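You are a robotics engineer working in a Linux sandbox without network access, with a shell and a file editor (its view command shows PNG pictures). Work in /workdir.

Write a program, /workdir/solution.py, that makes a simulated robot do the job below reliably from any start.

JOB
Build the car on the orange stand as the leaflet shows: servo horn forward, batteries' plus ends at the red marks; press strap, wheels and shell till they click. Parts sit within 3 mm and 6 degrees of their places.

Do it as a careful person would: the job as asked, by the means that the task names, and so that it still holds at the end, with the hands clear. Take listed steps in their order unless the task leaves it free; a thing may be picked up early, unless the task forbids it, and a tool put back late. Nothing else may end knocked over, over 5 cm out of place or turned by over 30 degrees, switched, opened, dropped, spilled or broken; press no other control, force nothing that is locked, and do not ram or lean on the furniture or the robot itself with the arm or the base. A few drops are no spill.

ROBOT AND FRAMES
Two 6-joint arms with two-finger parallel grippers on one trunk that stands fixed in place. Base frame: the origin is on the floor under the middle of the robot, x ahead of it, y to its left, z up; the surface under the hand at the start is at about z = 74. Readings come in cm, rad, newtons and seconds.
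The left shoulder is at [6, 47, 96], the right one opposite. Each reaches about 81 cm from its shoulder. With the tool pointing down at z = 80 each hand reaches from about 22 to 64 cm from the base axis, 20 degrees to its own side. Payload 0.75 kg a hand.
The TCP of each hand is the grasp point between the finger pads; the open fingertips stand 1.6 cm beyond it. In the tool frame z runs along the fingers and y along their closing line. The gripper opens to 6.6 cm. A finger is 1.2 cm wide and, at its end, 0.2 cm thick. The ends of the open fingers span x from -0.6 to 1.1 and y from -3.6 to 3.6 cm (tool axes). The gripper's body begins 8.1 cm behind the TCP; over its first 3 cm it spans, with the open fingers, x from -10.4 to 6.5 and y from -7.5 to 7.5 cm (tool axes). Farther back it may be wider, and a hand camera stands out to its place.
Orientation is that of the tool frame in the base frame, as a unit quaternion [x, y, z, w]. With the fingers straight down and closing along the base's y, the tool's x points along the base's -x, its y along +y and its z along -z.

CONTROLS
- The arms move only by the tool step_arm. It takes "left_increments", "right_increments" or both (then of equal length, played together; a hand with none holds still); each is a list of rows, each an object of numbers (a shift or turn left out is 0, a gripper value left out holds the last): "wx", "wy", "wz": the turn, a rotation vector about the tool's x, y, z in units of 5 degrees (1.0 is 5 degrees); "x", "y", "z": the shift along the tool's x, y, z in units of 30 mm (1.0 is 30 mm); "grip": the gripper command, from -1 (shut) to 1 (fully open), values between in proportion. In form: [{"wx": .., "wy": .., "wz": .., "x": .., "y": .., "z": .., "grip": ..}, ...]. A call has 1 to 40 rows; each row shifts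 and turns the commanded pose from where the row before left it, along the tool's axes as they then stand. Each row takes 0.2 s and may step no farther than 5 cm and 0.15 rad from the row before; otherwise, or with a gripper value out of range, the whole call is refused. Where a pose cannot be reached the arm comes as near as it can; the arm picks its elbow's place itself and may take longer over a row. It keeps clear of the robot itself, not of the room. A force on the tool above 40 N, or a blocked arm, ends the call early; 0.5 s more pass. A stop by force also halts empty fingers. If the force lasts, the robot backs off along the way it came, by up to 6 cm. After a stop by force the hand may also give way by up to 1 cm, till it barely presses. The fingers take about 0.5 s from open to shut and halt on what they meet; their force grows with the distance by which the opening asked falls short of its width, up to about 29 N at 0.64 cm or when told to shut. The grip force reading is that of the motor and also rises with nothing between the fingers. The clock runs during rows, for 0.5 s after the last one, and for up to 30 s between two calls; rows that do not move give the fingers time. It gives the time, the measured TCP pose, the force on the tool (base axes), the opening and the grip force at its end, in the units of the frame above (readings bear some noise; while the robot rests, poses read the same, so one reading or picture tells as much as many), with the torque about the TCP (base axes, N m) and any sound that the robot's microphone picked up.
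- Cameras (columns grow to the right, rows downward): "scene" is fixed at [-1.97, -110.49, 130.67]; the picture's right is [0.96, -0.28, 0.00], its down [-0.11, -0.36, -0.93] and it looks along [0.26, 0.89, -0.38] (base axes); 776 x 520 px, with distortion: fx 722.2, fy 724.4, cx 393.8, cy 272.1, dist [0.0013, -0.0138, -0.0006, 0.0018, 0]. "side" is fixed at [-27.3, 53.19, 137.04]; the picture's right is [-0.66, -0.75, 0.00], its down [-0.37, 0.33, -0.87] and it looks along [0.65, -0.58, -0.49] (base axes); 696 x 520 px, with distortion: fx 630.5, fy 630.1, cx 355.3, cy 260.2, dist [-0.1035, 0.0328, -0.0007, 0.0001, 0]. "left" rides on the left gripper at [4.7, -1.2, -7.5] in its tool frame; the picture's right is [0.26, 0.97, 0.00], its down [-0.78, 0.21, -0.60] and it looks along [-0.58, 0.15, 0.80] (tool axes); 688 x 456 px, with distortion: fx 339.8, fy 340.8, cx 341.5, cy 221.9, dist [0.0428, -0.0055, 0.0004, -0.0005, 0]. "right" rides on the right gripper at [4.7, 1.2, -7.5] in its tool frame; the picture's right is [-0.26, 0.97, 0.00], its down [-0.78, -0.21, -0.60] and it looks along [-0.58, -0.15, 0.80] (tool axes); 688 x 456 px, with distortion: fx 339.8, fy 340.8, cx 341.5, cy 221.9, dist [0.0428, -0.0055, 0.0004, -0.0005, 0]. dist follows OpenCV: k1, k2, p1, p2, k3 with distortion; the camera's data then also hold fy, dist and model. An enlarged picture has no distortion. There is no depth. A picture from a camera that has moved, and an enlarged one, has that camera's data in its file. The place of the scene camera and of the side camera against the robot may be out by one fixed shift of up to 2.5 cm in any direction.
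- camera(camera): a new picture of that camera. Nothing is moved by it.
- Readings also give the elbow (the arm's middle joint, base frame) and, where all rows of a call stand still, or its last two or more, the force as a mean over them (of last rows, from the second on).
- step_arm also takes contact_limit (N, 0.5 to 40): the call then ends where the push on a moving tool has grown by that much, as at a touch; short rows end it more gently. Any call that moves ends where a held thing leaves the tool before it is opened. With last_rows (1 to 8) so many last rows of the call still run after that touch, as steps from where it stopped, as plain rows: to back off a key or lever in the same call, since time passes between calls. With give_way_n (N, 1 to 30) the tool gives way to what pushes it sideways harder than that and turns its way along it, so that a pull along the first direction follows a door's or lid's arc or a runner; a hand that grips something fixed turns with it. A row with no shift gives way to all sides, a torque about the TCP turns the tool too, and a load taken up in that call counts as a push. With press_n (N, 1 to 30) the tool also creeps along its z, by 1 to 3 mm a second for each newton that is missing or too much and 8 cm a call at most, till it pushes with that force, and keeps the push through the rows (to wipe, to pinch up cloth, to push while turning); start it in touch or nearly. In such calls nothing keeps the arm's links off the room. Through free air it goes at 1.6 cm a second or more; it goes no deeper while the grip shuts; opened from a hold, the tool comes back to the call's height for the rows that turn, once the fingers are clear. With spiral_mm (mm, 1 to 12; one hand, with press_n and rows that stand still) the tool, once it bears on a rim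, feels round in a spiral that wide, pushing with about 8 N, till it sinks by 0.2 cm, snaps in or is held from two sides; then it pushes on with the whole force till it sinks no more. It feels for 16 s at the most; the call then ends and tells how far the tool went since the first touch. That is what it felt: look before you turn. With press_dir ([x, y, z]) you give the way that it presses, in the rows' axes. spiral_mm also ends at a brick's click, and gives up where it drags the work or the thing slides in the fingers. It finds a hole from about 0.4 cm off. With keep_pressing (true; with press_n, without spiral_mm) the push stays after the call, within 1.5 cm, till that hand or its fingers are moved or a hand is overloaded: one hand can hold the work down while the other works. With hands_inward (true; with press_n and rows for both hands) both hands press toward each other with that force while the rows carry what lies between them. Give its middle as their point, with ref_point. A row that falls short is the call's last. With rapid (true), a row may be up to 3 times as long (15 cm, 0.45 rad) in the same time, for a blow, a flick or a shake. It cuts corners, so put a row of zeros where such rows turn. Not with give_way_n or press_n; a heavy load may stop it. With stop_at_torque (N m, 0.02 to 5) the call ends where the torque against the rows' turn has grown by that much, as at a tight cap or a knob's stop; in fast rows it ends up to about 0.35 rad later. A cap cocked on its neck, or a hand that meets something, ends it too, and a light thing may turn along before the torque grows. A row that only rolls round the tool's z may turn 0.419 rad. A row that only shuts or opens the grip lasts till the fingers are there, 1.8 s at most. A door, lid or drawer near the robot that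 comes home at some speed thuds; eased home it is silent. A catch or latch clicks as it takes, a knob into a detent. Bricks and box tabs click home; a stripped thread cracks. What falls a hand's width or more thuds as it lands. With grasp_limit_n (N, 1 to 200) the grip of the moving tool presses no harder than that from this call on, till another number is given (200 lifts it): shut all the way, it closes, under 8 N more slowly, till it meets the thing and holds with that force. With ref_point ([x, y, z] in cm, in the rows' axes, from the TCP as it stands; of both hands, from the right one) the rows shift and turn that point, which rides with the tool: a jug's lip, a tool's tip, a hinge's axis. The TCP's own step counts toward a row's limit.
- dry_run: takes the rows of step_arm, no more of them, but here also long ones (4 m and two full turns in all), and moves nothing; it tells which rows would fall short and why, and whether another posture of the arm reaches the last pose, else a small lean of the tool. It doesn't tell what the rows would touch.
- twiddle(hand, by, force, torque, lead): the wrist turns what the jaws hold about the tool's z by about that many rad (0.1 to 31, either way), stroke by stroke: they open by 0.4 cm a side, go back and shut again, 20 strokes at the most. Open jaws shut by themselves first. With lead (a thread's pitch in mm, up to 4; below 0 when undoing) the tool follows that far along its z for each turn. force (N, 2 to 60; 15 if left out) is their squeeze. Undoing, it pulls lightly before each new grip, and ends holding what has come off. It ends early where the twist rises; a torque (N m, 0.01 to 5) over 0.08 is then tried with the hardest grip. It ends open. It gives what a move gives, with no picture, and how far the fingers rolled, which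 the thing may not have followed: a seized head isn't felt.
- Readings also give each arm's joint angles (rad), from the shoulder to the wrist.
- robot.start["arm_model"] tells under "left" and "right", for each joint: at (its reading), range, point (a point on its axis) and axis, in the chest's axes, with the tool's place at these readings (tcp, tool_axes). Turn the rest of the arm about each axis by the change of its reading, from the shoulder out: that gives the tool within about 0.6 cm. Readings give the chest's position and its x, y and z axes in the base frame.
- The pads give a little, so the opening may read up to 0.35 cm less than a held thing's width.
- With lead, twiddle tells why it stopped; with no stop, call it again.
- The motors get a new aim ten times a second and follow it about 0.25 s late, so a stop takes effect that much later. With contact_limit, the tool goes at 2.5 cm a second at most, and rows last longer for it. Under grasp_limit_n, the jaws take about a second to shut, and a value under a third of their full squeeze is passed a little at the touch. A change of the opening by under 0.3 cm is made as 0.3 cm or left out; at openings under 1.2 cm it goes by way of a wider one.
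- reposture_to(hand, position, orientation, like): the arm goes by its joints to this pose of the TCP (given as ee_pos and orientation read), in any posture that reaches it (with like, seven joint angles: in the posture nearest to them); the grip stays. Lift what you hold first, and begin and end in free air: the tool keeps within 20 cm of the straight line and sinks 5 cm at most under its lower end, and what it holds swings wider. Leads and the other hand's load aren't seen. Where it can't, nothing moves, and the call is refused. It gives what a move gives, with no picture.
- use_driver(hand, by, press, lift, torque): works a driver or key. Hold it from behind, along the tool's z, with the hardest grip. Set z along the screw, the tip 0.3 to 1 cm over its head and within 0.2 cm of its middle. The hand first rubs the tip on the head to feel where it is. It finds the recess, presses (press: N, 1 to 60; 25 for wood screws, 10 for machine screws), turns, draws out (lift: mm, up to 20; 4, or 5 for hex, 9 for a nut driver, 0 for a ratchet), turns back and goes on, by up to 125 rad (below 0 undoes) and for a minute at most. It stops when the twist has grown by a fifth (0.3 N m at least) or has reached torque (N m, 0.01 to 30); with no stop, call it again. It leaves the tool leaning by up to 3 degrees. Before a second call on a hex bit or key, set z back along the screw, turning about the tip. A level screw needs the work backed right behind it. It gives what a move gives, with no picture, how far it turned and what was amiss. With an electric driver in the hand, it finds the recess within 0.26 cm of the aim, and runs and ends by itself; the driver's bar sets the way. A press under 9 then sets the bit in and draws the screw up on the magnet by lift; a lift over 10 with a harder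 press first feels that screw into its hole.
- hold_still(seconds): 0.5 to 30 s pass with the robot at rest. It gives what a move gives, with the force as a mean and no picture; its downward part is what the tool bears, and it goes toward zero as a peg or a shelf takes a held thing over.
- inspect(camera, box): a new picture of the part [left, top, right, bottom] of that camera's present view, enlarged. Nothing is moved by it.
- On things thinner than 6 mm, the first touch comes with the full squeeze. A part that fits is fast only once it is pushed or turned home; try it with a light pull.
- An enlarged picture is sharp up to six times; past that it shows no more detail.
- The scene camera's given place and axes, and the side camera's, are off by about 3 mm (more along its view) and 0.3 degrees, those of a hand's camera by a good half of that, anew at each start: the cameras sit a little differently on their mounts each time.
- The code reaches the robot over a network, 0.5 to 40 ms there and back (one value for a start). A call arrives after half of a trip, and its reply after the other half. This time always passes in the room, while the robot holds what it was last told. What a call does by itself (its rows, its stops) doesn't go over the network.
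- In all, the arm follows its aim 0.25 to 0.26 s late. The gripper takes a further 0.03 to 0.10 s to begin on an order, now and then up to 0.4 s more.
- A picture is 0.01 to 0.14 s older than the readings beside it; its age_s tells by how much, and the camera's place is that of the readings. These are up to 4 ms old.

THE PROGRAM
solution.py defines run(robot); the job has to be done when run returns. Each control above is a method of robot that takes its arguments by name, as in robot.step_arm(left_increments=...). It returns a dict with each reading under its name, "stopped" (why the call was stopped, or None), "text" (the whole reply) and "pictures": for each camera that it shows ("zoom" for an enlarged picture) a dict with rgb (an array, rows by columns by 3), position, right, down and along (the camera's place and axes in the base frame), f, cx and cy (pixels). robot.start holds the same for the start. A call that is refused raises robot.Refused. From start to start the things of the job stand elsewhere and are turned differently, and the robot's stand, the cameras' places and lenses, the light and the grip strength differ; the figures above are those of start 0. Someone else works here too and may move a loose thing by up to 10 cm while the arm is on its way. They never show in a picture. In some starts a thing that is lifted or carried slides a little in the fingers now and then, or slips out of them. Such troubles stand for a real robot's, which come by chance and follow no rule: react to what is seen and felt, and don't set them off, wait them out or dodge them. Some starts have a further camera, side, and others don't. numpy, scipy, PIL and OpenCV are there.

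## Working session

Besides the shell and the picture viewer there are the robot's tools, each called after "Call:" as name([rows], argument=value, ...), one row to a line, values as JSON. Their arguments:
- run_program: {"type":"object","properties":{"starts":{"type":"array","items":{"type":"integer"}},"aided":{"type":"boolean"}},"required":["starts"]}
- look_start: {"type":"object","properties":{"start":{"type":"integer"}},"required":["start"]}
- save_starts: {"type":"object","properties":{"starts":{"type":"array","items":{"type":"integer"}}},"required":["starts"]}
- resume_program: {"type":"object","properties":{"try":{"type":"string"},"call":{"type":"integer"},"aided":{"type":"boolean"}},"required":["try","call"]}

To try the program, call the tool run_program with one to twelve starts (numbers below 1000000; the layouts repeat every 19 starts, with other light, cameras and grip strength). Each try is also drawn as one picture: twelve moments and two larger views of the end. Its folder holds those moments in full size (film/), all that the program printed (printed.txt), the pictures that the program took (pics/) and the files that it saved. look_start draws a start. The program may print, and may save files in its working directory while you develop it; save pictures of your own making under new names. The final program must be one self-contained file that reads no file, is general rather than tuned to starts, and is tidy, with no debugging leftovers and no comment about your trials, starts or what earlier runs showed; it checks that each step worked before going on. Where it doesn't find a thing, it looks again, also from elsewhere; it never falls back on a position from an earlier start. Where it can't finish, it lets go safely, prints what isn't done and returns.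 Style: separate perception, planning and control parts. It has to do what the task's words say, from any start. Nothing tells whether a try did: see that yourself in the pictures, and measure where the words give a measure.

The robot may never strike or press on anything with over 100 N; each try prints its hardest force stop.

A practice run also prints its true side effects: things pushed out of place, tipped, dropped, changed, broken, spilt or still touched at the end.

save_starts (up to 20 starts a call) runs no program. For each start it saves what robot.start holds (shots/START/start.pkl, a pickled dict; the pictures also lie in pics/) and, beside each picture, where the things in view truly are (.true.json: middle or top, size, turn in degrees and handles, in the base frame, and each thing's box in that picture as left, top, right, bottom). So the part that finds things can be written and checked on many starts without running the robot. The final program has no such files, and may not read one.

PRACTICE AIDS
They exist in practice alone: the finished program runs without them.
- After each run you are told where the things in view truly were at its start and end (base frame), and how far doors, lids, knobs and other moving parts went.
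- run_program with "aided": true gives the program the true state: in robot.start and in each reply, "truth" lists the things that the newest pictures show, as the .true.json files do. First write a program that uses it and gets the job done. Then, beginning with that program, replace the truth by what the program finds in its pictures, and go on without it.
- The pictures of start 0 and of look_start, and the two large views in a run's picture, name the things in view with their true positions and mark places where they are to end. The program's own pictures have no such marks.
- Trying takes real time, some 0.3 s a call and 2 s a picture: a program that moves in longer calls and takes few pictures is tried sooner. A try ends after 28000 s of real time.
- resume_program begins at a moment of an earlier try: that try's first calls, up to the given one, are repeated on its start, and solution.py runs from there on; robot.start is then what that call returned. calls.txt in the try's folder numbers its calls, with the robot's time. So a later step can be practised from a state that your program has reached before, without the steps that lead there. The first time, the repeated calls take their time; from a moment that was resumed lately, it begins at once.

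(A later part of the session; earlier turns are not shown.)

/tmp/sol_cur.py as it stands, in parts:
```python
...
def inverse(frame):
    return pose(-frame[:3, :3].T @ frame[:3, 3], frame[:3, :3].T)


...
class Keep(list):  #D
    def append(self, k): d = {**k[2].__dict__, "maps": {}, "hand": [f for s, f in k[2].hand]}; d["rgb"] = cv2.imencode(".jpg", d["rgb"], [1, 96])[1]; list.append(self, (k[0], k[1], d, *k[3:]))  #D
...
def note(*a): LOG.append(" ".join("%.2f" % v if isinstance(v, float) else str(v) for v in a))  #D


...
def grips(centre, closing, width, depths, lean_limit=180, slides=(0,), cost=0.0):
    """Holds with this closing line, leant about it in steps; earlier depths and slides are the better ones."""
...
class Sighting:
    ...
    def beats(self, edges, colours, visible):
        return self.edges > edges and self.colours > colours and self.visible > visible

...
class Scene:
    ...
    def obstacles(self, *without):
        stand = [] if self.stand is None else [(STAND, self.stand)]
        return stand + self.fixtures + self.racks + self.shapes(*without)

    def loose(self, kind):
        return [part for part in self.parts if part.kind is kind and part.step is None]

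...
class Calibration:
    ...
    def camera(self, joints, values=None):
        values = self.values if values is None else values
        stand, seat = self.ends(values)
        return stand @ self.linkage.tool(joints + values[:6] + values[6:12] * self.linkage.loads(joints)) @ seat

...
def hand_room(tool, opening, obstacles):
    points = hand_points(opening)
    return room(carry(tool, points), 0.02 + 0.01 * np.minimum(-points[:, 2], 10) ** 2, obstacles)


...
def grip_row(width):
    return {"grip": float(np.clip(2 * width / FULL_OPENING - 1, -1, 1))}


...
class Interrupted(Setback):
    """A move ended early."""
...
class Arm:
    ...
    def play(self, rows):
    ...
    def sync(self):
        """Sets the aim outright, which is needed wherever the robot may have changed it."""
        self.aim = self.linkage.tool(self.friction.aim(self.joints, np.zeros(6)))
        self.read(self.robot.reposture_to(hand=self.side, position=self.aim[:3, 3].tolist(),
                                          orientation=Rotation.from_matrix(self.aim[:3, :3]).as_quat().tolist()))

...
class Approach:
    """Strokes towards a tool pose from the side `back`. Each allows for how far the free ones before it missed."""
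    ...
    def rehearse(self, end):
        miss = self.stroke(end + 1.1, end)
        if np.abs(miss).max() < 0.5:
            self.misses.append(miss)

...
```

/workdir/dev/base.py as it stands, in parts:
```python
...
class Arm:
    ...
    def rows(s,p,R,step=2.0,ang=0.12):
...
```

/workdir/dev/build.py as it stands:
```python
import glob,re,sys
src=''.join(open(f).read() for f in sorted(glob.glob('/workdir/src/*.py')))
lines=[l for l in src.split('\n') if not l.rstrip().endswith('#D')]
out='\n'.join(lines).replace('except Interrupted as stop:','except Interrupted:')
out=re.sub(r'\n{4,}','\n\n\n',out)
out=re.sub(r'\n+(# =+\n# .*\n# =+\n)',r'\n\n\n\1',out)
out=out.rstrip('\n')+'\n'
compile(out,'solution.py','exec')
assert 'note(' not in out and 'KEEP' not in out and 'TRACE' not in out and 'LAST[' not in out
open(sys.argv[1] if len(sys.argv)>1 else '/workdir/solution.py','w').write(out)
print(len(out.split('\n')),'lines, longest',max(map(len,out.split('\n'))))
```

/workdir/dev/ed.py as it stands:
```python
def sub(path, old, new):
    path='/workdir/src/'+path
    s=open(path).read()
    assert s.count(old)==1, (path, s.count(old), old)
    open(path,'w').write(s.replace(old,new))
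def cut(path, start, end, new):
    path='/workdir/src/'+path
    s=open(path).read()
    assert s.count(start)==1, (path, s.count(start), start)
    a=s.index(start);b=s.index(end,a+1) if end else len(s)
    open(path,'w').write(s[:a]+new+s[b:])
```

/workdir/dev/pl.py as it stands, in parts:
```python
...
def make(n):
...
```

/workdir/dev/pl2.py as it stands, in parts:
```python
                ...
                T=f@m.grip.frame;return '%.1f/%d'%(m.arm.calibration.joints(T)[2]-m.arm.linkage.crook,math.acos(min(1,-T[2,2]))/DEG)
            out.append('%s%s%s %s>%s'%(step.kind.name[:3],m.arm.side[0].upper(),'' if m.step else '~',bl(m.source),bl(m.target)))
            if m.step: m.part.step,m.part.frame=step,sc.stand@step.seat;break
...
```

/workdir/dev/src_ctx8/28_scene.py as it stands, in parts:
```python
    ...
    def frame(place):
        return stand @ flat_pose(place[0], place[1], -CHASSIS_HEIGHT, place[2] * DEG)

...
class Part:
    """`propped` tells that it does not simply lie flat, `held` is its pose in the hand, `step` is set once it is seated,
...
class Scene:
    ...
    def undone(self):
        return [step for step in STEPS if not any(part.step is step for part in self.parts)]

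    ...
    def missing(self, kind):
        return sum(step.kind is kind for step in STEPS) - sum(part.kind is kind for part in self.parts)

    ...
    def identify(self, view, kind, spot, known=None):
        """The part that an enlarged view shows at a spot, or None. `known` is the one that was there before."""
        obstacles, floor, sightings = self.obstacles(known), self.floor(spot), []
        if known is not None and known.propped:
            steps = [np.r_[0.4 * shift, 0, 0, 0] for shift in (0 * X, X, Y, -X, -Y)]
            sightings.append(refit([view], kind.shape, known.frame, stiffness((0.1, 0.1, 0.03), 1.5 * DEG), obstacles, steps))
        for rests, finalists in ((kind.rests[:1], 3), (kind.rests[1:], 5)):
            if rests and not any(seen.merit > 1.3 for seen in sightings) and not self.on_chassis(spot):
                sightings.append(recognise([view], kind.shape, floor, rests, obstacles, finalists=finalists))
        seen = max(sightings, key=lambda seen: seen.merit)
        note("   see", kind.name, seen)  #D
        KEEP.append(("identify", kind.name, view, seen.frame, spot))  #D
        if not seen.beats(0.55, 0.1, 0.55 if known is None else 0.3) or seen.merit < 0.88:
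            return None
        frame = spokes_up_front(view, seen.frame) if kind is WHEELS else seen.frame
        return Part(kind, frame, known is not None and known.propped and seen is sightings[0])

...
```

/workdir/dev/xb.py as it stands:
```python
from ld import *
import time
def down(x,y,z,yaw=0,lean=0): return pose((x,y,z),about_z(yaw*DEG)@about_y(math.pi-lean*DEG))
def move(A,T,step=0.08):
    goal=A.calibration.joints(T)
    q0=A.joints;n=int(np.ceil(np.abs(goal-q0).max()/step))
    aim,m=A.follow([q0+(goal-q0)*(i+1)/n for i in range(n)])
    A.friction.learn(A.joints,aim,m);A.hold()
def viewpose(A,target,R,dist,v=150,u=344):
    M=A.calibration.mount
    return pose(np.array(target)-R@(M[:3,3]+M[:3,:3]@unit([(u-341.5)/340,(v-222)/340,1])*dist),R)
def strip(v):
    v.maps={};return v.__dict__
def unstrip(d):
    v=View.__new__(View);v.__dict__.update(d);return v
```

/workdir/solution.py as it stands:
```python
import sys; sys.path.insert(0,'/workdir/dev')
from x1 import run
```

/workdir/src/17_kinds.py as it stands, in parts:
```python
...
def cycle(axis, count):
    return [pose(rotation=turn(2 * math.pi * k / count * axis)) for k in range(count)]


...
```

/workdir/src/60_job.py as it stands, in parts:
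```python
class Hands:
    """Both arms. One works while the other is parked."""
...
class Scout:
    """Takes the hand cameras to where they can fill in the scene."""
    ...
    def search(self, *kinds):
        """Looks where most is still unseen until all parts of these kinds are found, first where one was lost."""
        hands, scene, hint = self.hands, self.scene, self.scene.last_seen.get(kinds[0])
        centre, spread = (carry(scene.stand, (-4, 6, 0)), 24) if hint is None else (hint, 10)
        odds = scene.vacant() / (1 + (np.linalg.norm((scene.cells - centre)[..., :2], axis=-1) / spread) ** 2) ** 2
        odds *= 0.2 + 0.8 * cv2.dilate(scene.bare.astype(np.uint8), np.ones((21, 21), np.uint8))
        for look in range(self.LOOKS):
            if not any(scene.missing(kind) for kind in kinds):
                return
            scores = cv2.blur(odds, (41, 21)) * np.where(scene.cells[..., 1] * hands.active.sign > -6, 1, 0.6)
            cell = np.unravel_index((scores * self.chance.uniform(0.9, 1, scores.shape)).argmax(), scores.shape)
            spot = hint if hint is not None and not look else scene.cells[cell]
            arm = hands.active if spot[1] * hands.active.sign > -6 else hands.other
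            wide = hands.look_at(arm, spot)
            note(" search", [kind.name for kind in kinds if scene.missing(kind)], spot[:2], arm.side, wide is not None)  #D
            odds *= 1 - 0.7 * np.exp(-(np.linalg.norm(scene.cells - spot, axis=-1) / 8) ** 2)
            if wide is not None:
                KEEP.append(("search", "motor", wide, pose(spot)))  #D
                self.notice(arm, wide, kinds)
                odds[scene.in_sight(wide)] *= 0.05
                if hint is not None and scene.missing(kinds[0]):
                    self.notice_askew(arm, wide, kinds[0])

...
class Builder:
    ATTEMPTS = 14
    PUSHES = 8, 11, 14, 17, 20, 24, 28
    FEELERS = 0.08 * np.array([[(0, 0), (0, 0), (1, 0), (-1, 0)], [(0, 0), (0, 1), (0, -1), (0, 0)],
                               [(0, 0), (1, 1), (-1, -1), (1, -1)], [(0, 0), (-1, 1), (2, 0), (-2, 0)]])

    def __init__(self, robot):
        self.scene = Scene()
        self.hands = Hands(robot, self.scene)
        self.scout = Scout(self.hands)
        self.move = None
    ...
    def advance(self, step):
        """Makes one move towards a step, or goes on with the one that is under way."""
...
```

```bash
cd /workdir; awk '/## front left/{f=1} /## rear left/{f=0} f' runs/032_start128/log.txt | cut -c1-130 | sed 's/\[array.*//; s/stopped in row/row/; s/(right hand): the force.*//' | head -64;  awk '/## motor strap right/{f=1} /## steering/{f=0} f' runs/032_start127/log.txt | cut -c1-130 | sed 's/\[array.*//; s/stopped in row/row/; s/(right hand): the force.*//' | head -64
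```

```text
## front left wheel right True from [ 39.97 -19.65  75.63] to [44.55 -7.97 80.06] cost 0.97 call 316
   see wheel [ 39.99 -19.71  75.62] yaw 179 up 1.00  0.95 0.99 1.00
   spokes 1.44 4.09
    settle [0.13 0.34 0.01]
    settle [-0.1  -0.13  0.14]
    settle [ 0.01 -0.08  0.06]
    settle [-0.01 -0.08  0.07]
  grasp 2.38 2.48 from 4.28 [-0.03 -0.07  0.06]
  route 4 10 [77.5 77.5 77.5 77.5 77.5 77.5 79.4 81.4 81.4 81.4]
  hold [-0.05 -0.01 -0.14] [-0.36  0.89  0.2 ] 0.97 0.77 0.98
  stand [-0.   -0.01 -0.02] 0.23 0.76
  room -0.02 0.36
    peck [-0.02 -0.25  0.02] 
    push [ 0.04 -0.15  0.02] [-1.2, -6.2, 0.9] 
    press 8 [ 0.05 -0.13  0.02] [-5.8, -14.4, 2.2] 
    press 11 [ 0.06 -0.1   0.02] [-10.8, -23.6, 1.7] 
    press 14 [ 0.09 -0.07 -0.06] [1.5, -10.5, 7.6] 
    press 17 [ 0.09 -0.05 -0.06] [-9.2, -25.8, 6.0] 
    press 20 [ 0.08 -0.03 -0.07] [-6.2, -27.2, 4.8] 
    press 24 [ 0.08  0.01 -0.08] [-4.4, -27.6, 8.8] 
    press 28 [ 0.1   0.04 -0.07] [0.7, -25.9, 12.5] 
    pull [ 0.04 -0.76 -0.14]
    peck [-0.02 -0.16  0.01] 
    push [-0.01 -0.14  0.01] [-4.6, -10.7, -1.0] 
    press 8 [ 0.05 -0.13 -0.  ] [-5.5, -14.5, 2.8] 
    stop row 4 
    press 11 [ 0.02 -0.13  0.  ] [-5.6, -7.3, -1.8] 
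    press 14 [ 0.04 -0.08 -0.01] [-8.2, -21.7, 3.0] 
    press 17 [ 0.05 -0.06 -0.02] [-9.0, -26.7, 4.2] 
    press 20 [ 0.06 -0.02 -0.04] [-3.4, -21.9, 7.3] 
    press 24 [ 0.07  0.   -0.06] [-4.3, -27.2, 8.7] 
    stop row 3 
    press 28 [ 0.02 -0.09 -0.05] [-3.3, -3.3, 0.4] 
    pull [ 0.08 -0.78 -0.19]
    peck [ 0.09 -0.49 -0.08] 
    push [-0.   -0.16 -0.04] [-4.5, -10.6, -1.4] 
    press 8 [ 0.   -0.15 -0.04] [-12.4, -22.6, -1.4] 
    press 11 [ 0.01 -0.12 -0.05] [-6.8, -19.7, 2.0] 
    press 14 [ 0.03 -0.1  -0.06] [-7.7, -22.2, 3.5] 
    press 17 [ 0.06 -0.05 -0.07] [-14.2, -34.0, 3.3] 
    stop row 3 
    press 20 [ 0.03 -0.12 -0.05] [-4.1, -5.7, -1.3] 
    press 24 [ 0.05 -0.02 -0.07] [-10.8, -33.5, 8.6] 
    stop row 3 
    press 28 [ 0.02 -0.09 -0.06] [-1.9, -2.1, 1.9] 
    pull [ 0.01 -0.82 -0.22]
    peck [-0.02 -0.25 -0.04] 
    push [ 0.01 -0.14  0.05] [-16.2, -23.2, -4.6] 
    press 8 [ 0.02 -0.13  0.05] [-11.2, -21.4, -0.5] 
    stop row 3 
    press 11 [ 0.01 -0.14  0.05] [-5.8, -7.5, -3.0] 
    press 14 [ 0.03 -0.09  0.03] [-3.6, -16.3, 2.9] 
    press 17 [ 0.   -0.07 -0.01] [-9.0, -26.0, 2.8] 
    press 20 [ 0.02 -0.04 -0.01] [-5.3, -25.5, 4.7] 
    stop row 3 
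    press 24 [ 0.01 -0.14  0.02] [-1.2, -1.6, -0.5] 
    stop row 8 
    press 28 [-0.   -0.1  -0.01] [0.6, 0.7, -0.1] 
    pull [-0.03 -0.77 -0.22]
  hold [ 0.01  0.   -0.01] [-0.16  0.05 -0.08] 0.96 0.74 0.98
  stand [-0.01  0.   -0.03] 0.35 0.77
  room -0.03 0.37
    peck [ 0.14 -0.59 -0.12] 
    push [ 0.13 -0.45 -0.02] [-11.7, -18.0, -0.5] 
## motor strap right True from [36.    1.   74.64] to [ 52.32 -10.99  80.41] cost 2.43 call 78
   see strap [35.95  1.12 74.64] yaw -149 up 1.00  1.00 0.89 1.00
    settle [ 0.28 -0.1  -0.27]
    settle [-0.27  0.06  0.07]
    settle [ 0.01 -0.03  0.01]
    settle [ 0.07 -0.06 -0.09]
  grasp 2.38 2.43 from 4.23 [ 0.22 -0.09 -0.22]
  route 4 8 [77.  77.  77.  80.2 83.3 83.3 83.3 83.3]
  hold [ 0.11  0.01 -0.26] [ 0.12 -6.08 -0.13] 0.82 0.97 0.95
  stand [-0.03  0.01 -0.  ] 0.01 0.81
  room 0.18 2.19
    peck [ 0.   -0.04  0.29] 
    push [ 0.02 -0.05  0.14] [13.0, 12.7, 9.8] 
    press 8 [ 0.03 -0.05  0.13] [13.2, 11.7, 14.6] 
    press 11 [ 0.03 -0.07  0.13] [1.7, 0.4, 14.4] 
    press 14 [ 0.02 -0.07  0.13] [13.1, 12.6, 17.0] 
    press 17 [ 0.01 -0.09  0.13] [11.7, 8.9, 17.8] 
    press 20 [-0.   -0.08  0.1 ] [21.3, 18.7, 22.2] 
    stop row 3 
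    press 24 [0.03 0.   0.26] [4.8, 4.0, 1.3] 
    press 28 [-0.03 -0.09  0.11] [11.8, 8.9, 26.3] 
    pull [-0.03 -0.02  0.94]
    peck [0.05 0.01 0.25] 
    push [ 0.02 -0.01  0.17] [-1.4, -0.9, 8.9] 
    press 8 [ 0.02 -0.03  0.15] [4.5, 4.7, 14.0] 
    press 11 [ 0.03 -0.04  0.12] [10.8, 11.6, 18.1] 
    press 14 [ 0.02 -0.04  0.13] [12.2, 11.2, 18.3] 
    press 17 [ 0.02 -0.05  0.12] [4.1, 2.6, 18.4] 
    press 20 [-0.01 -0.05  0.1 ] [16.5, 15.0, 23.7] 
    press 24 [-0.02 -0.06  0.1 ] [20.3, 19.4, 26.0] 
    stop row 2 
    press 28 [ 0.02 -0.04  0.18] [2.6, 3.0, 0.2] 
    pull [-0.08 -0.08  0.76]
    peck [0.04 0.   0.24] 
    push [ 0.04 -0.    0.13] [0.9, 0.8, 8.9] 
    press 8 [ 0.04 -0.01  0.12] [12.4, 12.2, 14.8] 
    press 11 [ 0.04 -0.01  0.1 ] [13.2, 12.6, 17.1] 
    press 14 [ 0.03 -0.02  0.1 ] [3.6, 1.9, 17.8] 
    press 17 [ 0.04 -0.03  0.1 ] [5.6, 3.4, 19.6] 
    press 20 [ 0.04 -0.04  0.09] [17.8, 16.6, 23.7] 
    press 24 [ 0.02 -0.07  0.08] [15.4, 13.3, 26.5] 
    press 28 [ 0.01 -0.08  0.08] [14.1, 10.7, 28.0] 
    pull [-0.06 -0.05  0.82]
    peck [ 0.01 -0.06  0.26] 
    push [-0.02 -0.06  0.21] [2.4, 1.4, 7.4] 
    press 8 [ 0.01 -0.04  0.16] [6.0, 7.8, 12.4] 
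    press 11 [-0.01 -0.06  0.13] [2.4, 1.8, 13.4] 
    press 14 [-0.01 -0.06  0.12] [12.8, 11.8, 18.8] 
    press 17 [-0.01 -0.06  0.12] [-2.0, -3.5, 18.1] 
    press 20 [-0.01 -0.07  0.12] [9.0, 7.7, 23.1] 
    press 24 [-0.01 -0.08  0.11] [7.1, 5.2, 23.9] 
    stop row 3 
    press 28 [ 0.02 -0.02  0.2 ] [3.6, 2.8, 0.1] 
    pull [-0.04 -0.09  0.81]
  hold [ 0.08 -0.01  0.02] [-0.09  6.33 -0.39] 0.86 0.92 0.95
  stand [-0.02  0.02  0.01] -0.02 0.82
  room 0.18 1.28
    peck [-0.02 -0.03  0.19] 
    push [ 0.01 -0.05  0.12] [1.9, 0.3, 10.0] 
    press 8 [-0.   -0.06  0.1 ] [8.0, 7.5, 13.6] 
    press 11 [ 0.01 -0.    0.02] [-4.2, -5.5, 11.5] snap
```

```bash
cd /workdir; python - <<'E'
import glob,re,collections,numpy as np
C=collections.defaultdict(collections.Counter);R=[]
for f in sorted(glob.glob('runs/02[5-9]_start*/log.txt')+glob.glob('runs/03*_start*/log.txt')):
    cur=None;done=True;rec=None
    for l in open(f):
        if l.startswith('##'):
            w=l.split();cur=' '.join(w[1:w.index('from')-1]);kind=[k for k in('wheel','strap','shell','x') if k in cur or k=='x'][0];done=False
        if l.startswith('  room') and kind=='wheel':
            rec=[float(l.split()[1]),cur,f.split('/')[1],0,False];R.append(rec)
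        if l.startswith('    peck') and kind=='wheel': rec[3]+=1
        if l.startswith(('    push','    press')) and ('snap' in l or 'click' in l) and not done:
            C[kind][int(l.split()[1]) if 'press' in l else 5]+=1;done=True
            if kind=='wheel': rec[4]=True
for k in C: print(k,sorted(C[k].items()))
for r in sorted(R)[:32]: print(r)
E
```

```text
strap [(8, 1), (11, 13), (14, 8)]
wheel [(8, 4), (11, 55), (14, 27), (17, 1)]
shell [(8, 7), (11, 8), (14, 3)]
[-0.04, 'front left wheel right', '030_start116', 1, True]
[-0.04, 'front left wheel right', '032_start128', 4, False]
[-0.04, 'front left wheel right', '032_start128', 4, False]
[-0.03, 'front left wheel right', '032_start128', 4, False]
[-0.02, 'front left wheel right', '032_start128', 4, False]
[-0.01, 'front left wheel right', '025_start1', 4, True]
[-0.01, 'front left wheel right', '032_start127', 3, True]
[0.01, 'rear right wheel left', '027_start97', 1, True]
[0.02, 'front right wheel right', '030_start117', 1, True]
[0.03, 'front left wheel right', '025_start17', 1, True]
[0.03, 'front left wheel right', '026_start9', 1, True]
[0.04, 'front left wheel right', '032_start126', 1, True]
[0.04, 'front right wheel left', '030_start114', 1, False]
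[0.04, 'front right wheel left', '032_start128', 1, True]
[0.05, 'front left wheel right', '026_start4', 2, True]
[0.05, 'front left wheel right', '027_start100', 1, True]
[0.05, 'front left wheel right', '027_start96', 1, True]
[0.05, 'rear left wheel right', '028_start105', 1, True]
[0.05, 'rear right wheel left', '027_start97', 1, False]
[0.06, 'front left wheel right', '029_start2', 1, True]
[0.06, 'front left wheel right', '030_start117', 1, True]
[0.06, 'front right wheel left', '026_start4', 1, True]
[0.06, 'front right wheel left', '028_start102', 1, True]
[0.06, 'rear left wheel right', '028_start106', 1, True]
[0.07, 'front left wheel right', '029_start0', 4, False]
[0.07, 'front left wheel right', '029_start3', 1, True]
[0.07, 'front left wheel right', '030_start114', 2, True]
[0.07, 'front right wheel left', '025_start17', 1, True]
[0.07, 'front right wheel right', '032_start126', 1, True]
[0.08, 'front left wheel right', '028_start103', 1, True]
[0.09, 'front left wheel right', '028_start105', 4, True]
[0.09, 'front right wheel left', '026_start9', 1, True]
```

```bash
cd /workdir/dev; cat > rm.py <<'E'
from pl import *
sc,arms=make(0)
for st in STEPS[:7]:
    p=sc.loose(st.kind)[0];p.step,p.frame=st,sc.stand@st.seat
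for st in (STEPS[7],STEPS[9],STEPS[8]):
  print(st.title)
  seat=sc.stand@st.seat
  for depth in (0.22,0.35,0.5):
    for slide in (-0.1,-0.25,-0.4):
        gs=grips(0*X,X,2.48,(depth,),30,slides=(slide,))
        out=[]
        for g in gs:
            T=seat@g.frame
            out.append(min(hand_room(T,w,sc.obstacles()) for w in (2.48,2.66)))
        o=np.array(out).reshape(-1,2)
        print(' ',depth,slide,'|',o[:,0].round(2),o[:,1].round(2), (inverse(seat)@T)[1,3].round(2))
E
python rm.py
```

```text
front left wheel
  0.22 -0.1 | [ 0.08  0.01 -0.03 -0.07 -0.05 -0.07 -0.1  -0.08 -0.15] [ 0.08  0.01 -0.03 -0.07 -0.05 -0.03 -0.08 -0.08 -0.1 ] 0.01
  0.22 -0.25 | [-0.04 -0.02 -0.03 -0.09 -0.13 -0.13 -0.13 -0.13 -0.13] [-0.04 -0.02 -0.03 -0.09 -0.13 -0.13 -0.13 -0.13 -0.13] -0.14
  0.22 -0.4 | [-0.04 -0.05 -0.09 -0.13 -0.13 -0.13 -0.13 -0.13 -0.13] [-0.04 -0.05 -0.09 -0.13 -0.13 -0.13 -0.13 -0.13 -0.13] -0.29
  0.35 -0.1 | [-0.04 -0.07 -0.12 -0.09 -0.09 -0.1  -0.08 -0.16 -0.22] [-0.04 -0.07 -0.12 -0.09 -0.09 -0.08 -0.08 -0.11 -0.21] 0.08
  0.35 -0.25 | [-0.09 -0.07 -0.13 -0.13 -0.13 -0.13 -0.13 -0.13 -0.22] [-0.09 -0.07 -0.13 -0.13 -0.13 -0.13 -0.13 -0.13 -0.21] -0.08
  0.35 -0.4 | [-0.12 -0.13 -0.13 -0.13 -0.13 -0.13 -0.13 -0.13 -0.13] [-0.12 -0.13 -0.13 -0.13 -0.13 -0.13 -0.13 -0.13 -0.15] -0.22
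  0.5 -0.1 | [-0.13 -0.13 -0.13 -0.13 -0.12 -0.09 -0.2  -0.22 -0.22] [-0.13 -0.13 -0.13 -0.12 -0.09 -0.08 -0.14 -0.22 -0.22] 0.15
  0.5 -0.25 | [-0.13 -0.13 -0.13 -0.13 -0.13 -0.13 -0.18 -0.22 -0.22] [-0.13 -0.13 -0.13 -0.13 -0.13 -0.13 -0.17 -0.22 -0.22] 0.0
  0.5 -0.4 | [-0.13 -0.13 -0.13 -0.13 -0.13 -0.13 -0.13 -0.19 -0.22] [-0.13 -0.13 -0.13 -0.13 -0.13 -0.13 -0.14 -0.22 -0.22] -0.15
front right wheel
  0.22 -0.1 | [-0.02 -0.02 -0.02 -0.09 -0.11 -0.11 -0.16 -0.23 -0.23] [-0.02 -0.02 -0.02 -0.07 -0.11 -0.11 -0.11 -0.18 -0.23] 0.01
  0.22 -0.25 | [-0.02 -0.02 -0.09 -0.11 -0.13 -0.13 -0.19 -0.23 -0.23] [-0.02 -0.02 -0.08 -0.11 -0.13 -0.13 -0.16 -0.23 -0.23] -0.14
  0.22 -0.4 | [-0.03 -0.06 -0.11 -0.13 -0.13 -0.13 -0.15 -0.23 -0.23] [-0.02 -0.06 -0.11 -0.13 -0.13 -0.13 -0.16 -0.23 -0.23] -0.29
  0.35 -0.1 | [-0.02 -0.08 -0.12 -0.11 -0.11 -0.18 -0.23 -0.23 -0.28] [-0.02 -0.07 -0.12 -0.11 -0.11 -0.13 -0.19 -0.23 -0.23] 0.07
  0.35 -0.25 | [-0.09 -0.11 -0.13 -0.13 -0.14 -0.22 -0.23 -0.23 -0.23] [-0.09 -0.11 -0.13 -0.13 -0.13 -0.2  -0.23 -0.23 -0.23] -0.08
  0.35 -0.4 | [-0.12 -0.13 -0.13 -0.13 -0.13 -0.2  -0.23 -0.23 -0.23] [-0.12 -0.13 -0.13 -0.13 -0.14 -0.21 -0.23 -0.23 -0.23] -0.23
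  0.5 -0.1 | [-0.13 -0.13 -0.13 -0.16 -0.23 -0.23 -0.23 -0.3  -0.36] [-0.13 -0.13 -0.13 -0.13 -0.18 -0.22 -0.23 -0.22 -0.29] 0.15
  0.5 -0.25 | [-0.13 -0.13 -0.13 -0.2  -0.23 -0.23 -0.23 -0.28 -0.36] [-0.13 -0.13 -0.13 -0.2  -0.23 -0.23 -0.23 -0.26 -0.35] 0.0
  0.5 -0.4 | [-0.13 -0.13 -0.15 -0.19 -0.23 -0.23 -0.23 -0.23 -0.26] [-0.13 -0.13 -0.13 -0.21 -0.23 -0.23 -0.23 -0.23 -0.3 ] -0.15
rear left wheel
  0.22 -0.1 | [ 0.6   0.6   0.58  0.39  0.2   0.04 -0.11 -0.25 -0.47] [ 0.6   0.6   0.59  0.59  0.37  0.21  0.05 -0.13 -0.33] 0.01
  0.22 -0.25 | [ 0.49  0.51  0.43  0.24  0.05 -0.11 -0.26 -0.38 -0.47] [ 0.49  0.51  0.53  0.45  0.31  0.14 -0.01 -0.14 -0.33] -0.14
  0.22 -0.4 | [ 0.44  0.44  0.28  0.09 -0.05 -0.2  -0.37 -0.5  -0.5 ] [ 0.44  0.44  0.44  0.34  0.16 -0.01 -0.16 -0.29 -0.4 ] -0.29
  0.35 -0.1 | [ 0.5   0.48  0.47  0.35  0.2   0.04 -0.16 -0.37 -0.47] [ 0.5   0.48  0.47  0.46  0.37  0.17 -0.02 -0.18 -0.32] 0.07
  0.35 -0.25 | [ 0.39  0.44  0.4   0.22  0.05 -0.09 -0.22 -0.37 -0.47] [ 0.39  0.44  0.47  0.43  0.22  0.08 -0.08 -0.25 -0.45] -0.08
  0.35 -0.4 | [ 0.38  0.39  0.25  0.07 -0.1  -0.24 -0.37 -0.48 -0.5 ] [ 0.38  0.39  0.4   0.31  0.16  0.01 -0.12 -0.25 -0.45] -0.22
  0.5 -0.1 | [ 0.37  0.34  0.37  0.24  0.06 -0.11 -0.29 -0.42 -0.47] [ 0.37  0.34  0.37  0.34  0.3   0.18  0.02 -0.12 -0.29] 0.15
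  0.5 -0.25 | [ 0.31  0.34  0.32  0.2   0.05 -0.11 -0.3  -0.47 -0.47] [ 0.31  0.34  0.32  0.31  0.22  0.03 -0.13 -0.27 -0.39] 0.0
  0.5 -0.4 | [ 0.25  0.25  0.21  0.05 -0.1  -0.23 -0.33 -0.47 -0.48] [ 0.25  0.25  0.31  0.26  0.07 -0.07 -0.22 -0.39 -0.47] -0.15
```

```bash
cd /workdir/dev; grep -n -A2 'Kind("wheel"' src_ctx*/17_kinds.py | cut -c1-220; grep -n "np.cross(closing\|slide \*" src_ctx*/17_kinds.py | cut -c1-200; sed -i 's/for slide in (-0.1,-0.25,-0.4)/for slide in (0.1,0.25,0.4)/' rm.py; python rm.py | head -20
```

```text
src_ctx4/17_kinds.py:51:WHEELS = Kind("wheel", WHEEL, ("rack", 1, 14), grips(0 * X, X, 2.48, (0.22, 0.1), 60, slides=(-0.1, -0.25)), cycle(Y, 48),
src_ctx4/17_kinds.py-52-              [(X, 0, 1.24), (X, 90, 0.49), (X, -90, 0.49)], lead=0.8, clicks=True)
src_ctx4/17_kinds.py-53-SHELLS = Kind("shell", SHELL, ("blue", 12, 200), grips(np.array([1.0, 0, 3.2]), Y, 4.63, (0.35, 0.2), 30), cycle(Z, 1),
--
src_ctx5/17_kinds.py:66:WHEELS = Kind("wheel", WHEEL, ("rack", 1, 14), grips(0 * X, X, 2.48, (0.22, 0.1), 60, slides=(-0.1, -0.25)), cycle(Y, 48),
src_ctx5/17_kinds.py-67-              [(X, 0, 1.24), (X, 90, 0.49), (X, -90, 0.49)], lead=0.8, mouth=0.3, clicks=True)
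src_ctx5/17_kinds.py-68-SHELLS = Kind("shell", SHELL, ("blue", 12, 200), grips(np.array([1.0, 0, 3.2]), Y, 4.63, (0.35, 0.2), 30), cycle(Z, 1),
--
src_ctx6/17_kinds.py:76:WHEELS = Kind("wheel", WHEEL, ("rack", 1, 14), grips(0 * X, X, 2.48, (0.22, 0.1), 60, slides=(-0.1, -0.25)), cycle(Y, 48),
src_ctx6/17_kinds.py-77-              [(X, 0, 1.24), (X, 90, 0.49), (X, -90, 0.49)], lead=0.8, mouth=0.3, play=0.5, clicks=True)
src_ctx6/17_kinds.py-78-SHELLS = Kind("shell", SHELL, ("blue", 12, 200), grips(np.array([1.0, 0, 3.2]), Y, 4.63, (0.35, 0.2), 45), cycle(Z, 1),
--
src_ctx7/17_kinds.py:80:WHEELS = Kind("wheel", WHEEL, ("rack", 1, 14), grips(0 * X, X, 2.48, (0.22, 0.1), 60, slides=(-0.1, -0.25)), cycle(Y, 48),
src_ctx7/17_kinds.py-81-              [(X, 0, 1.24), (X, 90, 0.49), (X, -90, 0.49)], lead=0.8, mouth=0.3, play=0.5, clicks=True)
src_ctx7/17_kinds.py-82-SHELLS = Kind("shell", SHELL, ("blue", 12, 200), grips(np.array([1.0, 0, 3.2]), Y, 4.63, (0.35, 0.2), 45), cycle(Z, 1),
--
src_ctx8/17_kinds.py:99:WHEELS = Kind("wheel", WHEEL, ("rack", 1, 14),
src_ctx8/17_kinds.py-100-              grips(0 * X, X, 2.48, (0.22, 0.1), 60, slides=(-0.1, -0.25)) + grips(0 * X, X, 2.48, (0.15,), 60, slides=(0.1,), cost=2),
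src_ctx8/17_kinds.py-101-              cycle(Y, 48),
src_ctx4/17_kinds.py:23:            frame = pose(centre + depth * along + slide * np.cross(closing, down), np.c_[np.cross(across, along), across, along])
src_ctx5/17_kinds.py:23:            frame = pose(centre + depth * along + slide * np.cross(closing, down), np.c_[np.cross(across, along), across, along])
src_ctx6/17_kinds.py:23:            frame = pose(centre + depth * along + slide * np.cross(closing, down), np.c_[np.cross(across, along), across, along])
src_ctx7/17_kinds.py:23:            frame = pose(centre + depth * along + slide * np.cross(closing, down), np.c_[np.cross(across, along), across, along])
src_ctx8/17_kinds.py:23:            frame = pose(centre + depth * along + slide * np.cross(closing, down), np.c_[np.cross(across, along), across, along])
front left wheel
  0.22 0.1 | [ 0.09  0.09  0.09  0.05  0.03  0.03 -0.05 -0.08 -0.15] [ 0.09  0.09  0.09  0.08  0.04  0.03 -0.01 -0.04 -0.07] 0.21
  0.22 0.25 | [ 0.2   0.17  0.15  0.14  0.11  0.05 -0.01 -0.02 -0.08] [ 0.2   0.17  0.15  0.14  0.11  0.05 -0.01 -0.02  0.03] 0.36
  0.22 0.4 | [0.26 0.22 0.21 0.17 0.11 0.05 0.08 0.09 0.01] [0.26 0.22 0.21 0.17 0.11 0.05 0.08 0.1  0.05] 0.51
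  0.35 0.1 | [ 0.03  0.04  0.03  0.01 -0.02 -0.05 -0.08 -0.12 -0.22] [ 0.03  0.04  0.03  0.01 -0.02 -0.04 -0.04 -0.05 -0.11] 0.28
  0.35 0.25 | [ 0.12  0.1   0.05  0.05 -0.02 -0.04 -0.04 -0.04 -0.12] [ 0.12  0.1   0.05  0.05 -0.02 -0.04 -0.04 -0.02 -0.04] 0.43
  0.35 0.4 | [ 0.15  0.14  0.12  0.05  0.01  0.06  0.04  0.04 -0.  ] [0.15 0.14 0.12 0.05 0.01 0.06 0.04 0.07 0.11] 0.58
  0.5 0.1 | [-0.04 -0.04 -0.04 -0.04 -0.08 -0.08 -0.13 -0.21 -0.22] [-0.04 -0.04 -0.04 -0.04 -0.04 -0.04 -0.06 -0.12 -0.14] 0.35
  0.5 0.25 | [ 0.02 -0.04 -0.03 -0.04 -0.04 -0.04 -0.11 -0.09 -0.13] [ 0.02 -0.04 -0.03 -0.04 -0.04 -0.04 -0.09 -0.03 -0.01] 0.5
  0.5 0.4 | [ 0.04  0.06 -0.03 -0.04  0.01 -0.02  0.03  0.03 -0.08] [ 0.04  0.06 -0.03 -0.04  0.01  0.01  0.06  0.06  0.02] 0.65
front right wheel
  0.22 0.1 | [ 0.06  0.02 -0.   -0.01 -0.   -0.02 -0.05 -0.11 -0.15] [ 0.06  0.02 -0.   -0.01 -0.    0.   -0.01 -0.04 -0.07] 0.21
  0.22 0.25 | [ 0.19  0.16  0.14  0.13  0.11  0.05 -0.01 -0.02 -0.08] [ 0.19  0.16  0.14  0.13  0.11  0.05 -0.01 -0.02  0.03] 0.36
  0.22 0.4 | [0.26 0.22 0.21 0.17 0.11 0.05 0.08 0.09 0.01] [0.26 0.22 0.21 0.17 0.11 0.05 0.08 0.1  0.05] 0.51
  0.35 0.1 | [-0.02 -0.02 -0.02 -0.03 -0.04 -0.05 -0.1  -0.12 -0.22] [-0.02 -0.02 -0.02 -0.02 -0.02 -0.04 -0.04 -0.05 -0.11] 0.27
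  0.35 0.25 | [ 0.08  0.07  0.05  0.05 -0.02 -0.04 -0.04 -0.04 -0.12] [ 0.08  0.07  0.05  0.05 -0.02 -0.04 -0.04 -0.02 -0.04] 0.42
  0.35 0.4 | [ 0.15  0.14  0.12  0.05  0.01  0.06  0.04  0.04 -0.  ] [0.15 0.14 0.12 0.05 0.01 0.06 0.04 0.07 0.11] 0.57
  0.5 0.1 | [-0.04 -0.07 -0.1  -0.09 -0.08 -0.11 -0.13 -0.21 -0.26] [-0.04 -0.05 -0.07 -0.06 -0.04 -0.04 -0.06 -0.12 -0.14] 0.35
  0.5 0.25 | [-0.02 -0.04 -0.03 -0.04 -0.04 -0.04 -0.11 -0.09 -0.13] [-0.02 -0.04 -0.03 -0.04 -0.04 -0.04 -0.09 -0.03 -0.01] 0.5
  0.5 0.4 | [ 0.04  0.06 -0.03 -0.04  0.01 -0.02  0.03  0.03 -0.08] [ 0.04  0.06 -0.03 -0.04  0.01  0.01  0.06  0.06  0.02] 0.65
```

```bash
cd /workdir/dev; cat > /tmp/e1.py <<'E'
from ed import *
cut('17_kinds.py','              grips(0 * X, X, 2.48, (0.22, 0.1)','SHELLS = ','''              grips(0 * X, X, 2.48, (0.35, 0.22, 0.1), 60, slides=(0.1, 0.25, 0.38)), cycle(Y, 48),
              [(X, 0, 1.24), (X, 90, 0.49), (X, -90, 0.49)], lead=0.8, mouth=0.3, berth=0.13, play=0.5, clicks=True, topple=5 * DEG)
''')
sub('60_job.py','PUSHES = 8, 11, 14, 17, 20, 24, 28','PUSHES = 8, 11, 14, 17, 20, 24')
E
PYTHONPATH=. python /tmp/e1.py; sed -i "s/out.append('%s%s%s %s>%s'%(step.kind.name\[:3\],/out.append('%s%s%s %s>%s'%(step.kind.name[:3]+(str(m.grip.frame[1:3,3].round(2))if step.kind is WHEELS else ''),/" pl2.py; (python pl2.py 30 0.93 0 1 7 > /tmp/a.txt &  python pl2.py 30 0.93 2 3 13 > /tmp/b.txt; wait); cat /tmp/a.txt /tmp/b.txt | sed 's/^\([0-9]*\) .*batR[^|]*|/\1/'; cat x3.py
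```

```text
0 whe[ 0.25 -0.35]R 1.9/0>1.4/7 | whe[ 0.1  -0.35]R 2.0/0>0.9/0 | whe[ 0.25 -0.35]L 1.5/0>0.8/7 | whe[ 0.05 -0.35]L 1.8/7>0.8/16 | sheL~ 1.7/0>0.9/0 | sheR 1.2/0>0.9/0 t28
1 whe[ 0.25 -0.35]R 1.6/0>1.2/7 | whe[ 0.1  -0.35]R 1.7/0>0.9/14 | whe[ 0.25 -0.35]R 0.8/22>0.9/7 | whe[ 0.34 -0.34]R 0.7/21>0.8/21 | sheL~ 1.6/30>0.6/29 | sheR 1.2/7>0.8/7 t43
7 whe[ 0.25 -0.35]R 1.7/0>1.1/7 | whe[ 0.05 -0.35]R 1.9/7>0.9/10 | whe[ 0.25 -0.35]L 1.7/0>1.1/7 | whe[ 0.05 -0.35]L 1.9/7>0.9/10 | sheL 1.3/7>0.7/7 t30
2 whe[ 0.25 -0.35]R 1.5/0>1.0/7 | whe[ 0.05 -0.35]R 1.8/7>0.8/16 | whe[ 0.2  -0.35]L 1.5/7>0.8/16 | whe[ 0.01 -0.34]L 1.4/14>0.7/33 | sheL~ 0.7/22>0.9/22 | sheR 0.8/14>0.7/14 t43
3 whe[ 0.25 -0.35]R 2.0/0>1.6/7 | whe[ 0.1  -0.35]R 2.1/0>1.1/0 | whe[ 0.25 -0.35]R 0.8/7>1.3/7 | whe[ 0.19 -0.34]R 0.8/16>1.1/14 | sheL~ 1.3/0>0.9/0 | sheR 1.1/0>1.1/0 t26
13 whe[ 0.25 -0.35]R 1.7/0>1.2/7 | whe[ 0.05 -0.35]R 1.8/7>0.9/10 | whe[ 0.28 -0.22]R 0.8/16>1.1/10 | whe[ 0.23 -0.32]R 0.8/26>0.8/23 | sheL~ 1.2/15>0.9/14 | sheR 1.2/7>0.8/7 t32
"""dev harness: forced drops during carries"""
from xb import *
import traceback,ld,x1
CFG=dict(prob=1.0,kinds=None,seed=0,late=False,last=None,limit=6)
class Done(Exception): pass
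def truth(robot,name):
    out={}
    for cam in ('scene','left','right'):
        for t in robot.camera(camera=cam).get('truth') or []:
            if name in t['name'].split()[-1]: out[tuple(t['centre'])]=(tuple(t['centre']),t.get('tilt'),t.get('yaw'))
    return list(out.values())
def run(robot):
    rng=np.random.default_rng(int(abs(robot.start['left_ee_pos'][0]*100))+CFG['seed']);done=set();box=[]
    travel=ld.Hands.travel;play=ld.Arm.play;advance=ld.Builder.advance;state={}
    def adv(self,step):
        state['step']=step;state['b']=self;state[step]=state.get(step,0)+1
        if CFG['last'] is not None and STEPS.index(step)>CFG['last']: raise Done()
        if state[step]>CFG['limit'] and self.move is None:
            note('@@ SKIP',step.title,truth(robot,step.kind.name))
            if step.kind is BATTERIES or step.kind is WHEELS: raise Done()
            self.scene.parts=[p for p in self.scene.parts if p.kind is not step.kind or p.step]
            p=Part(step.kind,self.scene.stand@step.seat);p.step=step;self.scene.parts.append(p);return
        advance(self,step)
    def trav(self,arm,goal,load=None,opening=None):
        step=state.get('step')
        if load is not None and step not in done and (CFG['kinds'] is None or step.kind.name in CFG['kinds']) and (not CFG['late'] or state['b'].move.step):
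            done.add(step);state['arm']=rng.random()<CFG['prob']
        try: travel(self,arm,goal,load,opening)
        finally: state['arm']=False
    def pl(self,rows):
        if state.get('arm') and len(rows)>5:
            state['arm']=False;k=int(rng.integers(max(1,len(rows)-8) if CFG['late'] else 1,len(rows)-3));rows=[dict(r) for r in rows[:k+3]];w=self.opening
            rows[k].update(grip_row(w+0.9));play(self,rows+[STILL]*3);self.sync();play(self,[grip_row(0)])
            note('@@ drop',state['step'].title,'tool',(inverse(state['b'].scene.stand)@self.tool)[:3,3],truth(robot,state['step'].kind.name),'t',round(time.time()-t0))
            raise Interrupted('forced drop')
        play(self,rows)
    t0=time.time()
    ld.Hands.travel=trav;ld.Arm.play=pl;ld.Builder.advance=adv;ld.Scout.LOOKS=6
    x1.run(robot)
```

```bash
cd /workdir/dev; python build.py
```

```text
2211 lines, longest 145
```

Call:
run_program(starts=[130,132])

```text
start 130: the program ran to its end; ended at 945 s after 519 calls; force stops 0; side effects: none; picture: runs/033_start130/film.png
truly, at the start (base frame, cm): club motor middle [39.8, -19.7, 74.8], turned -104.0 degrees; steering servo middle [36.3, -2.2, 74.9], turned 102.0 degrees; race battery middle [43.5, -24.6, 74.9], turned 90.0 degrees; race battery middle [43.5, -28.8, 74.9], turned 90.0 degrees; race battery middle [43.5, -33.0, 74.9], turned 90.0 degrees; race battery middle [43.5, -37.2, 74.9], turned 90.0 degrees; motor strap middle [39.9, 10.4, 74.6], turned 33.0 degrees; race wheel middle [29.5, -24.7, 75.6], turned 0.0 degrees; race wheel middle [29.5, -29.3, 75.6], turned 0.0 degrees; race wheel middle [29.5, 9.3, 75.6], turned 180.0 degrees; race wheel middle [29.5, 4.7, 75.6], turned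 180.0 degrees; blue body shell middle [37.6, 24.3, 75.9], turned 156.0 degrees; model car leaflet middle [56.4, -10.0, 88.3], turned -90.0 degrees; white paint pot middle [53.8, -57.8, 76.2], turned -87.0 degrees; red paint pot middle [58.5, -55.5, 76.2], turned -110.0 degrees
truly, at the end (base frame, cm): steering servo middle [34.0, -10.0, 80.2], turned 90.0 degrees; race battery middle [37.8, -9.3, 79.8], turned -90.0 degrees; race battery middle [37.8, -8.0, 79.8], turned 90.0 degrees; race battery middle [37.7, -10.6, 79.8], turned 90.0 degrees; race battery middle [37.8, -12.1, 79.8], turned -90.0 degrees; motor strap middle [41.8, -10.0, 80.4], turned -90.0 degrees; race wheel middle [34.1, -13.0, 80.0], turned 0.0 degrees; race wheel middle [43.5, -13.0, 80.0], turned 0.0 degrees; race wheel middle [43.5, -7.0, 80.0], turned -180.0 degrees; race wheel middle [34.1, -7.0, 80.0], turned -180.0 degrees; blue body shell middle [38.7, -10.0, 81.1], turned 89.0 degrees; white paint pot middle [53.8, -57.8, 76.2], turned -87.0 degrees; green paint pot middle [53.0, -63.0, 76.2], turned -85.0 degrees; red paint pot middle [58.5, -55.5, 76.2], turned -110.0 degrees; blue paint pot middle [59.2, -60.0, 76.2], turned -115.0 degrees; yellow paint pot middle [58.0, -64.5, 76.2], turned -70.0 degrees
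The car is built.

start 132: the program ran to its end; ended at 940 s after 511 calls; force stops 0; side effects: none; picture: runs/033_start132/film.png
truly, at the start (base frame, cm): club motor middle [36.1, 15.0, 74.8], turned -174.0 degrees; steering servo middle [25.4, -8.8, 74.9], turned -99.0 degrees; race battery middle [43.5, -24.6, 74.9], turned 90.0 degrees; race battery middle [43.5, -28.8, 74.9], turned 90.0 degrees; race battery middle [43.5, -33.0, 74.9], turned 90.0 degrees; race battery middle [43.5, -37.2, 74.9], turned 90.0 degrees; motor strap middle [38.9, -0.4, 74.6], turned 154.0 degrees; race wheel middle [29.5, -24.7, 75.6], turned 0.0 degrees; race wheel middle [29.5, -29.3, 75.6], turned 0.0 degrees; race wheel middle [29.5, 9.3, 75.6], turned 180.0 degrees; race wheel middle [29.5, 4.7, 75.6], turned 180.0 degrees; blue body shell middle [46.7, 29.1, 75.9], turned -25.0 degrees; model car leaflet middle [56.2, -13.3, 88.3], turned -90.0 degrees
truly, at the end (base frame, cm): club motor middle [42.1, -10.0, 80.0], turned -180.0 degrees; steering servo middle [34.0, -10.0, 80.2], turned 90.0 degrees; race battery middle [37.8, -12.0, 79.8], turned -90.0 degrees; race battery middle [37.8, -9.3, 79.8], turned -90.0 degrees; race battery middle [37.7, -7.9, 79.8], turned 90.0 degrees; race battery middle [37.7, -10.7, 79.8], turned 90.0 degrees; motor strap middle [41.8, -10.0, 80.4], turned 90.0 degrees; race wheel middle [34.1, -13.0, 80.0], turned 0.0 degrees; race wheel middle [43.5, -13.0, 80.0], turned 0.0 degrees; race wheel middle [43.5, -7.0, 80.0], turned -180.0 degrees; race wheel middle [34.1, -7.0, 80.0], turned -180.0 degrees; blue body shell middle [38.7, -10.0, 81.1], turned 89.0 degrees; white paint pot middle [53.8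, -57.8, 76.2], turned -87.0 degrees; green paint pot middle [53.0, -63.0, 76.2], turned -85.0 degrees; red paint pot middle [58.5, -55.5, 76.2], turned -110.0 degrees; blue paint pot middle [59.2, -60.0, 76.2], turned -115.0 degrees
The car is built.
```

```bash
cd /workdir/dev; cp ../solution.py sol_033.py; cat > x3.py <<'E'
"""dev harness: forced drops"""
from xb import *
import traceback,ld,x1
CFG=dict(kinds=None,only=None,seed=0,modes=('late','hover'),limit=8,times=1)
class Done(Exception): pass
def truth(robot,name,S):
    out={}
    for cam in ('scene','side','left','right'):
        try: r=robot.camera(camera=cam)
        except Exception: continue
        for t in r.get('truth') or []:
            if name in t['name'].split()[-1]: out[tuple(t['centre'])]=(*(np.array(t['centre'])-S).round(1).tolist(),t.get('tilt'),t.get('yaw'))
    return list(out.values())
def run(robot):
    rng=np.random.default_rng(int(abs(robot.start['left_ee_pos'][0]*100))+CFG['seed']);drops={};box=[]
    travel=ld.Hands.travel;play=ld.Arm.play;advance=ld.Builder.advance;undone=ld.Scene.undone;rehearse=ld.Approach.rehearse;state={};skipped=set()
    def S():
        s=state['b'].scene.stand[:3,3];return np.array([round((s[0]-38.7)/5)*5+38.7,round(s[1]/5)*5,74])
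    def und(self): return [s for s in undone(self) if s not in skipped and (CFG['only'] is None or s.kind.name in CFG['only'])]
    def adv(self,step):
        state['step']=step;state['b']=self;state[step]=state.get(step,0)+1
        if state[step]>CFG['limit']*CFG['times'] and self.move is None:
            note('@@ SKIP',step.title,truth(robot,step.kind.name,S()));skipped.add(step)
            for p in list(self.scene.loose(step.kind)):
                if not p.propped or p.frame[2,3]>76 or abs(p.frame[1,3]-S()[1])<9: p.step=step;self.scene.fixtures.append((p.kind.shape,p.frame));break
            else:
                p=Part(step.kind,self.scene.stand@step.seat);p.step=step;self.scene.parts.append(p)
            return
        advance(self,step)
    def due():
        step=state.get('step');mv=state['b'].move if step else None
        if mv is None or mv.step is None or drops.get(step,0)>=CFG['times'] or (CFG['kinds'] and step.kind.name not in CFG['kinds']): return None
        if state.get('move') is not mv: state['move']=mv;state['mode']=rng.choice(CFG['modes'])
        return state['mode']
    def trav(self,arm,goal,load=None,opening=None):
        state['arm']=load is not None and due() in ('late','carry')
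        try: travel(self,arm,goal,load,opening)
        finally: state['arm']=False
    def reh(self,end):
        state['arm']=due()=='hover'
        try: rehearse(self,end)
        finally: state['arm']=False
    def pl(self,rows):
        if state.get('arm') and len(rows)>5:
            state['arm']=False;step=state['step'];drops[step]=drops.get(step,0)+1
            k=int(rng.integers(max(1,len(rows)-8) if state['mode']=='late' else 1,len(rows)-3));rows=[dict(r) for r in rows[:k+3]];w=self.opening
            rows[k].update(grip_row(w+0.9));play(self,rows+[STILL]*3);self.sync();play(self,[grip_row(0)])
            note('@@ drop',step.title,state['mode'],'tool',(inverse(state['b'].scene.stand)@self.tool)[:3,3],truth(robot,step.kind.name,S()),'t',round(time.time()-t0))
            raise Interrupted('forced drop')
        play(self,rows)
    t0=time.time()
    ld.Hands.travel=trav;ld.Arm.play=pl;ld.Builder.advance=adv;ld.Scene.undone=und;ld.Approach.rehearse=reh;ld.Scout.LOOKS=8
    x1.run(robot)
E
cat > /tmp/e1.py <<'E'
from ed import *
sub('60_job.py','''                if hint is not None and scene.missing(kinds[0]):''','''                if hint is not None and scene.missing(kinds[0]):''')
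sub('28_scene.py','''        if not seen.beats(0.55, 0.1, 0.55 if known is None else 0.3) or seen.merit < 0.88:
            return None
''','''        sure = seen.beats(0.8, 0.1, 0.55) if known is None and kind in self.last_seen else True
        if not (sure and seen.beats(0.55, 0.1, 0.55 if known is None else 0.3)) or seen.merit < 0.88:
            return None
''')
E
PYTHONPATH=. python /tmp/e1.py; printf "import sys; sys.path.insert(0,'/workdir/dev')\nfrom x3 import run, CFG\nCFG.update(only=['wheel'])\n" > ../solution.py; grep -h "see wheel" ../runs/03[02]_start1[12][4678]/log.txt | awk '{print $(NF-2)}' | sort | uniq -c | head -20
```

```text
      1 0.84
      1 0.89
      2 0.90
      3 0.92
      3 0.93
      3 0.94
      4 0.95
      4 0.96
      2 0.97
      3 0.98
      2 0.99
```

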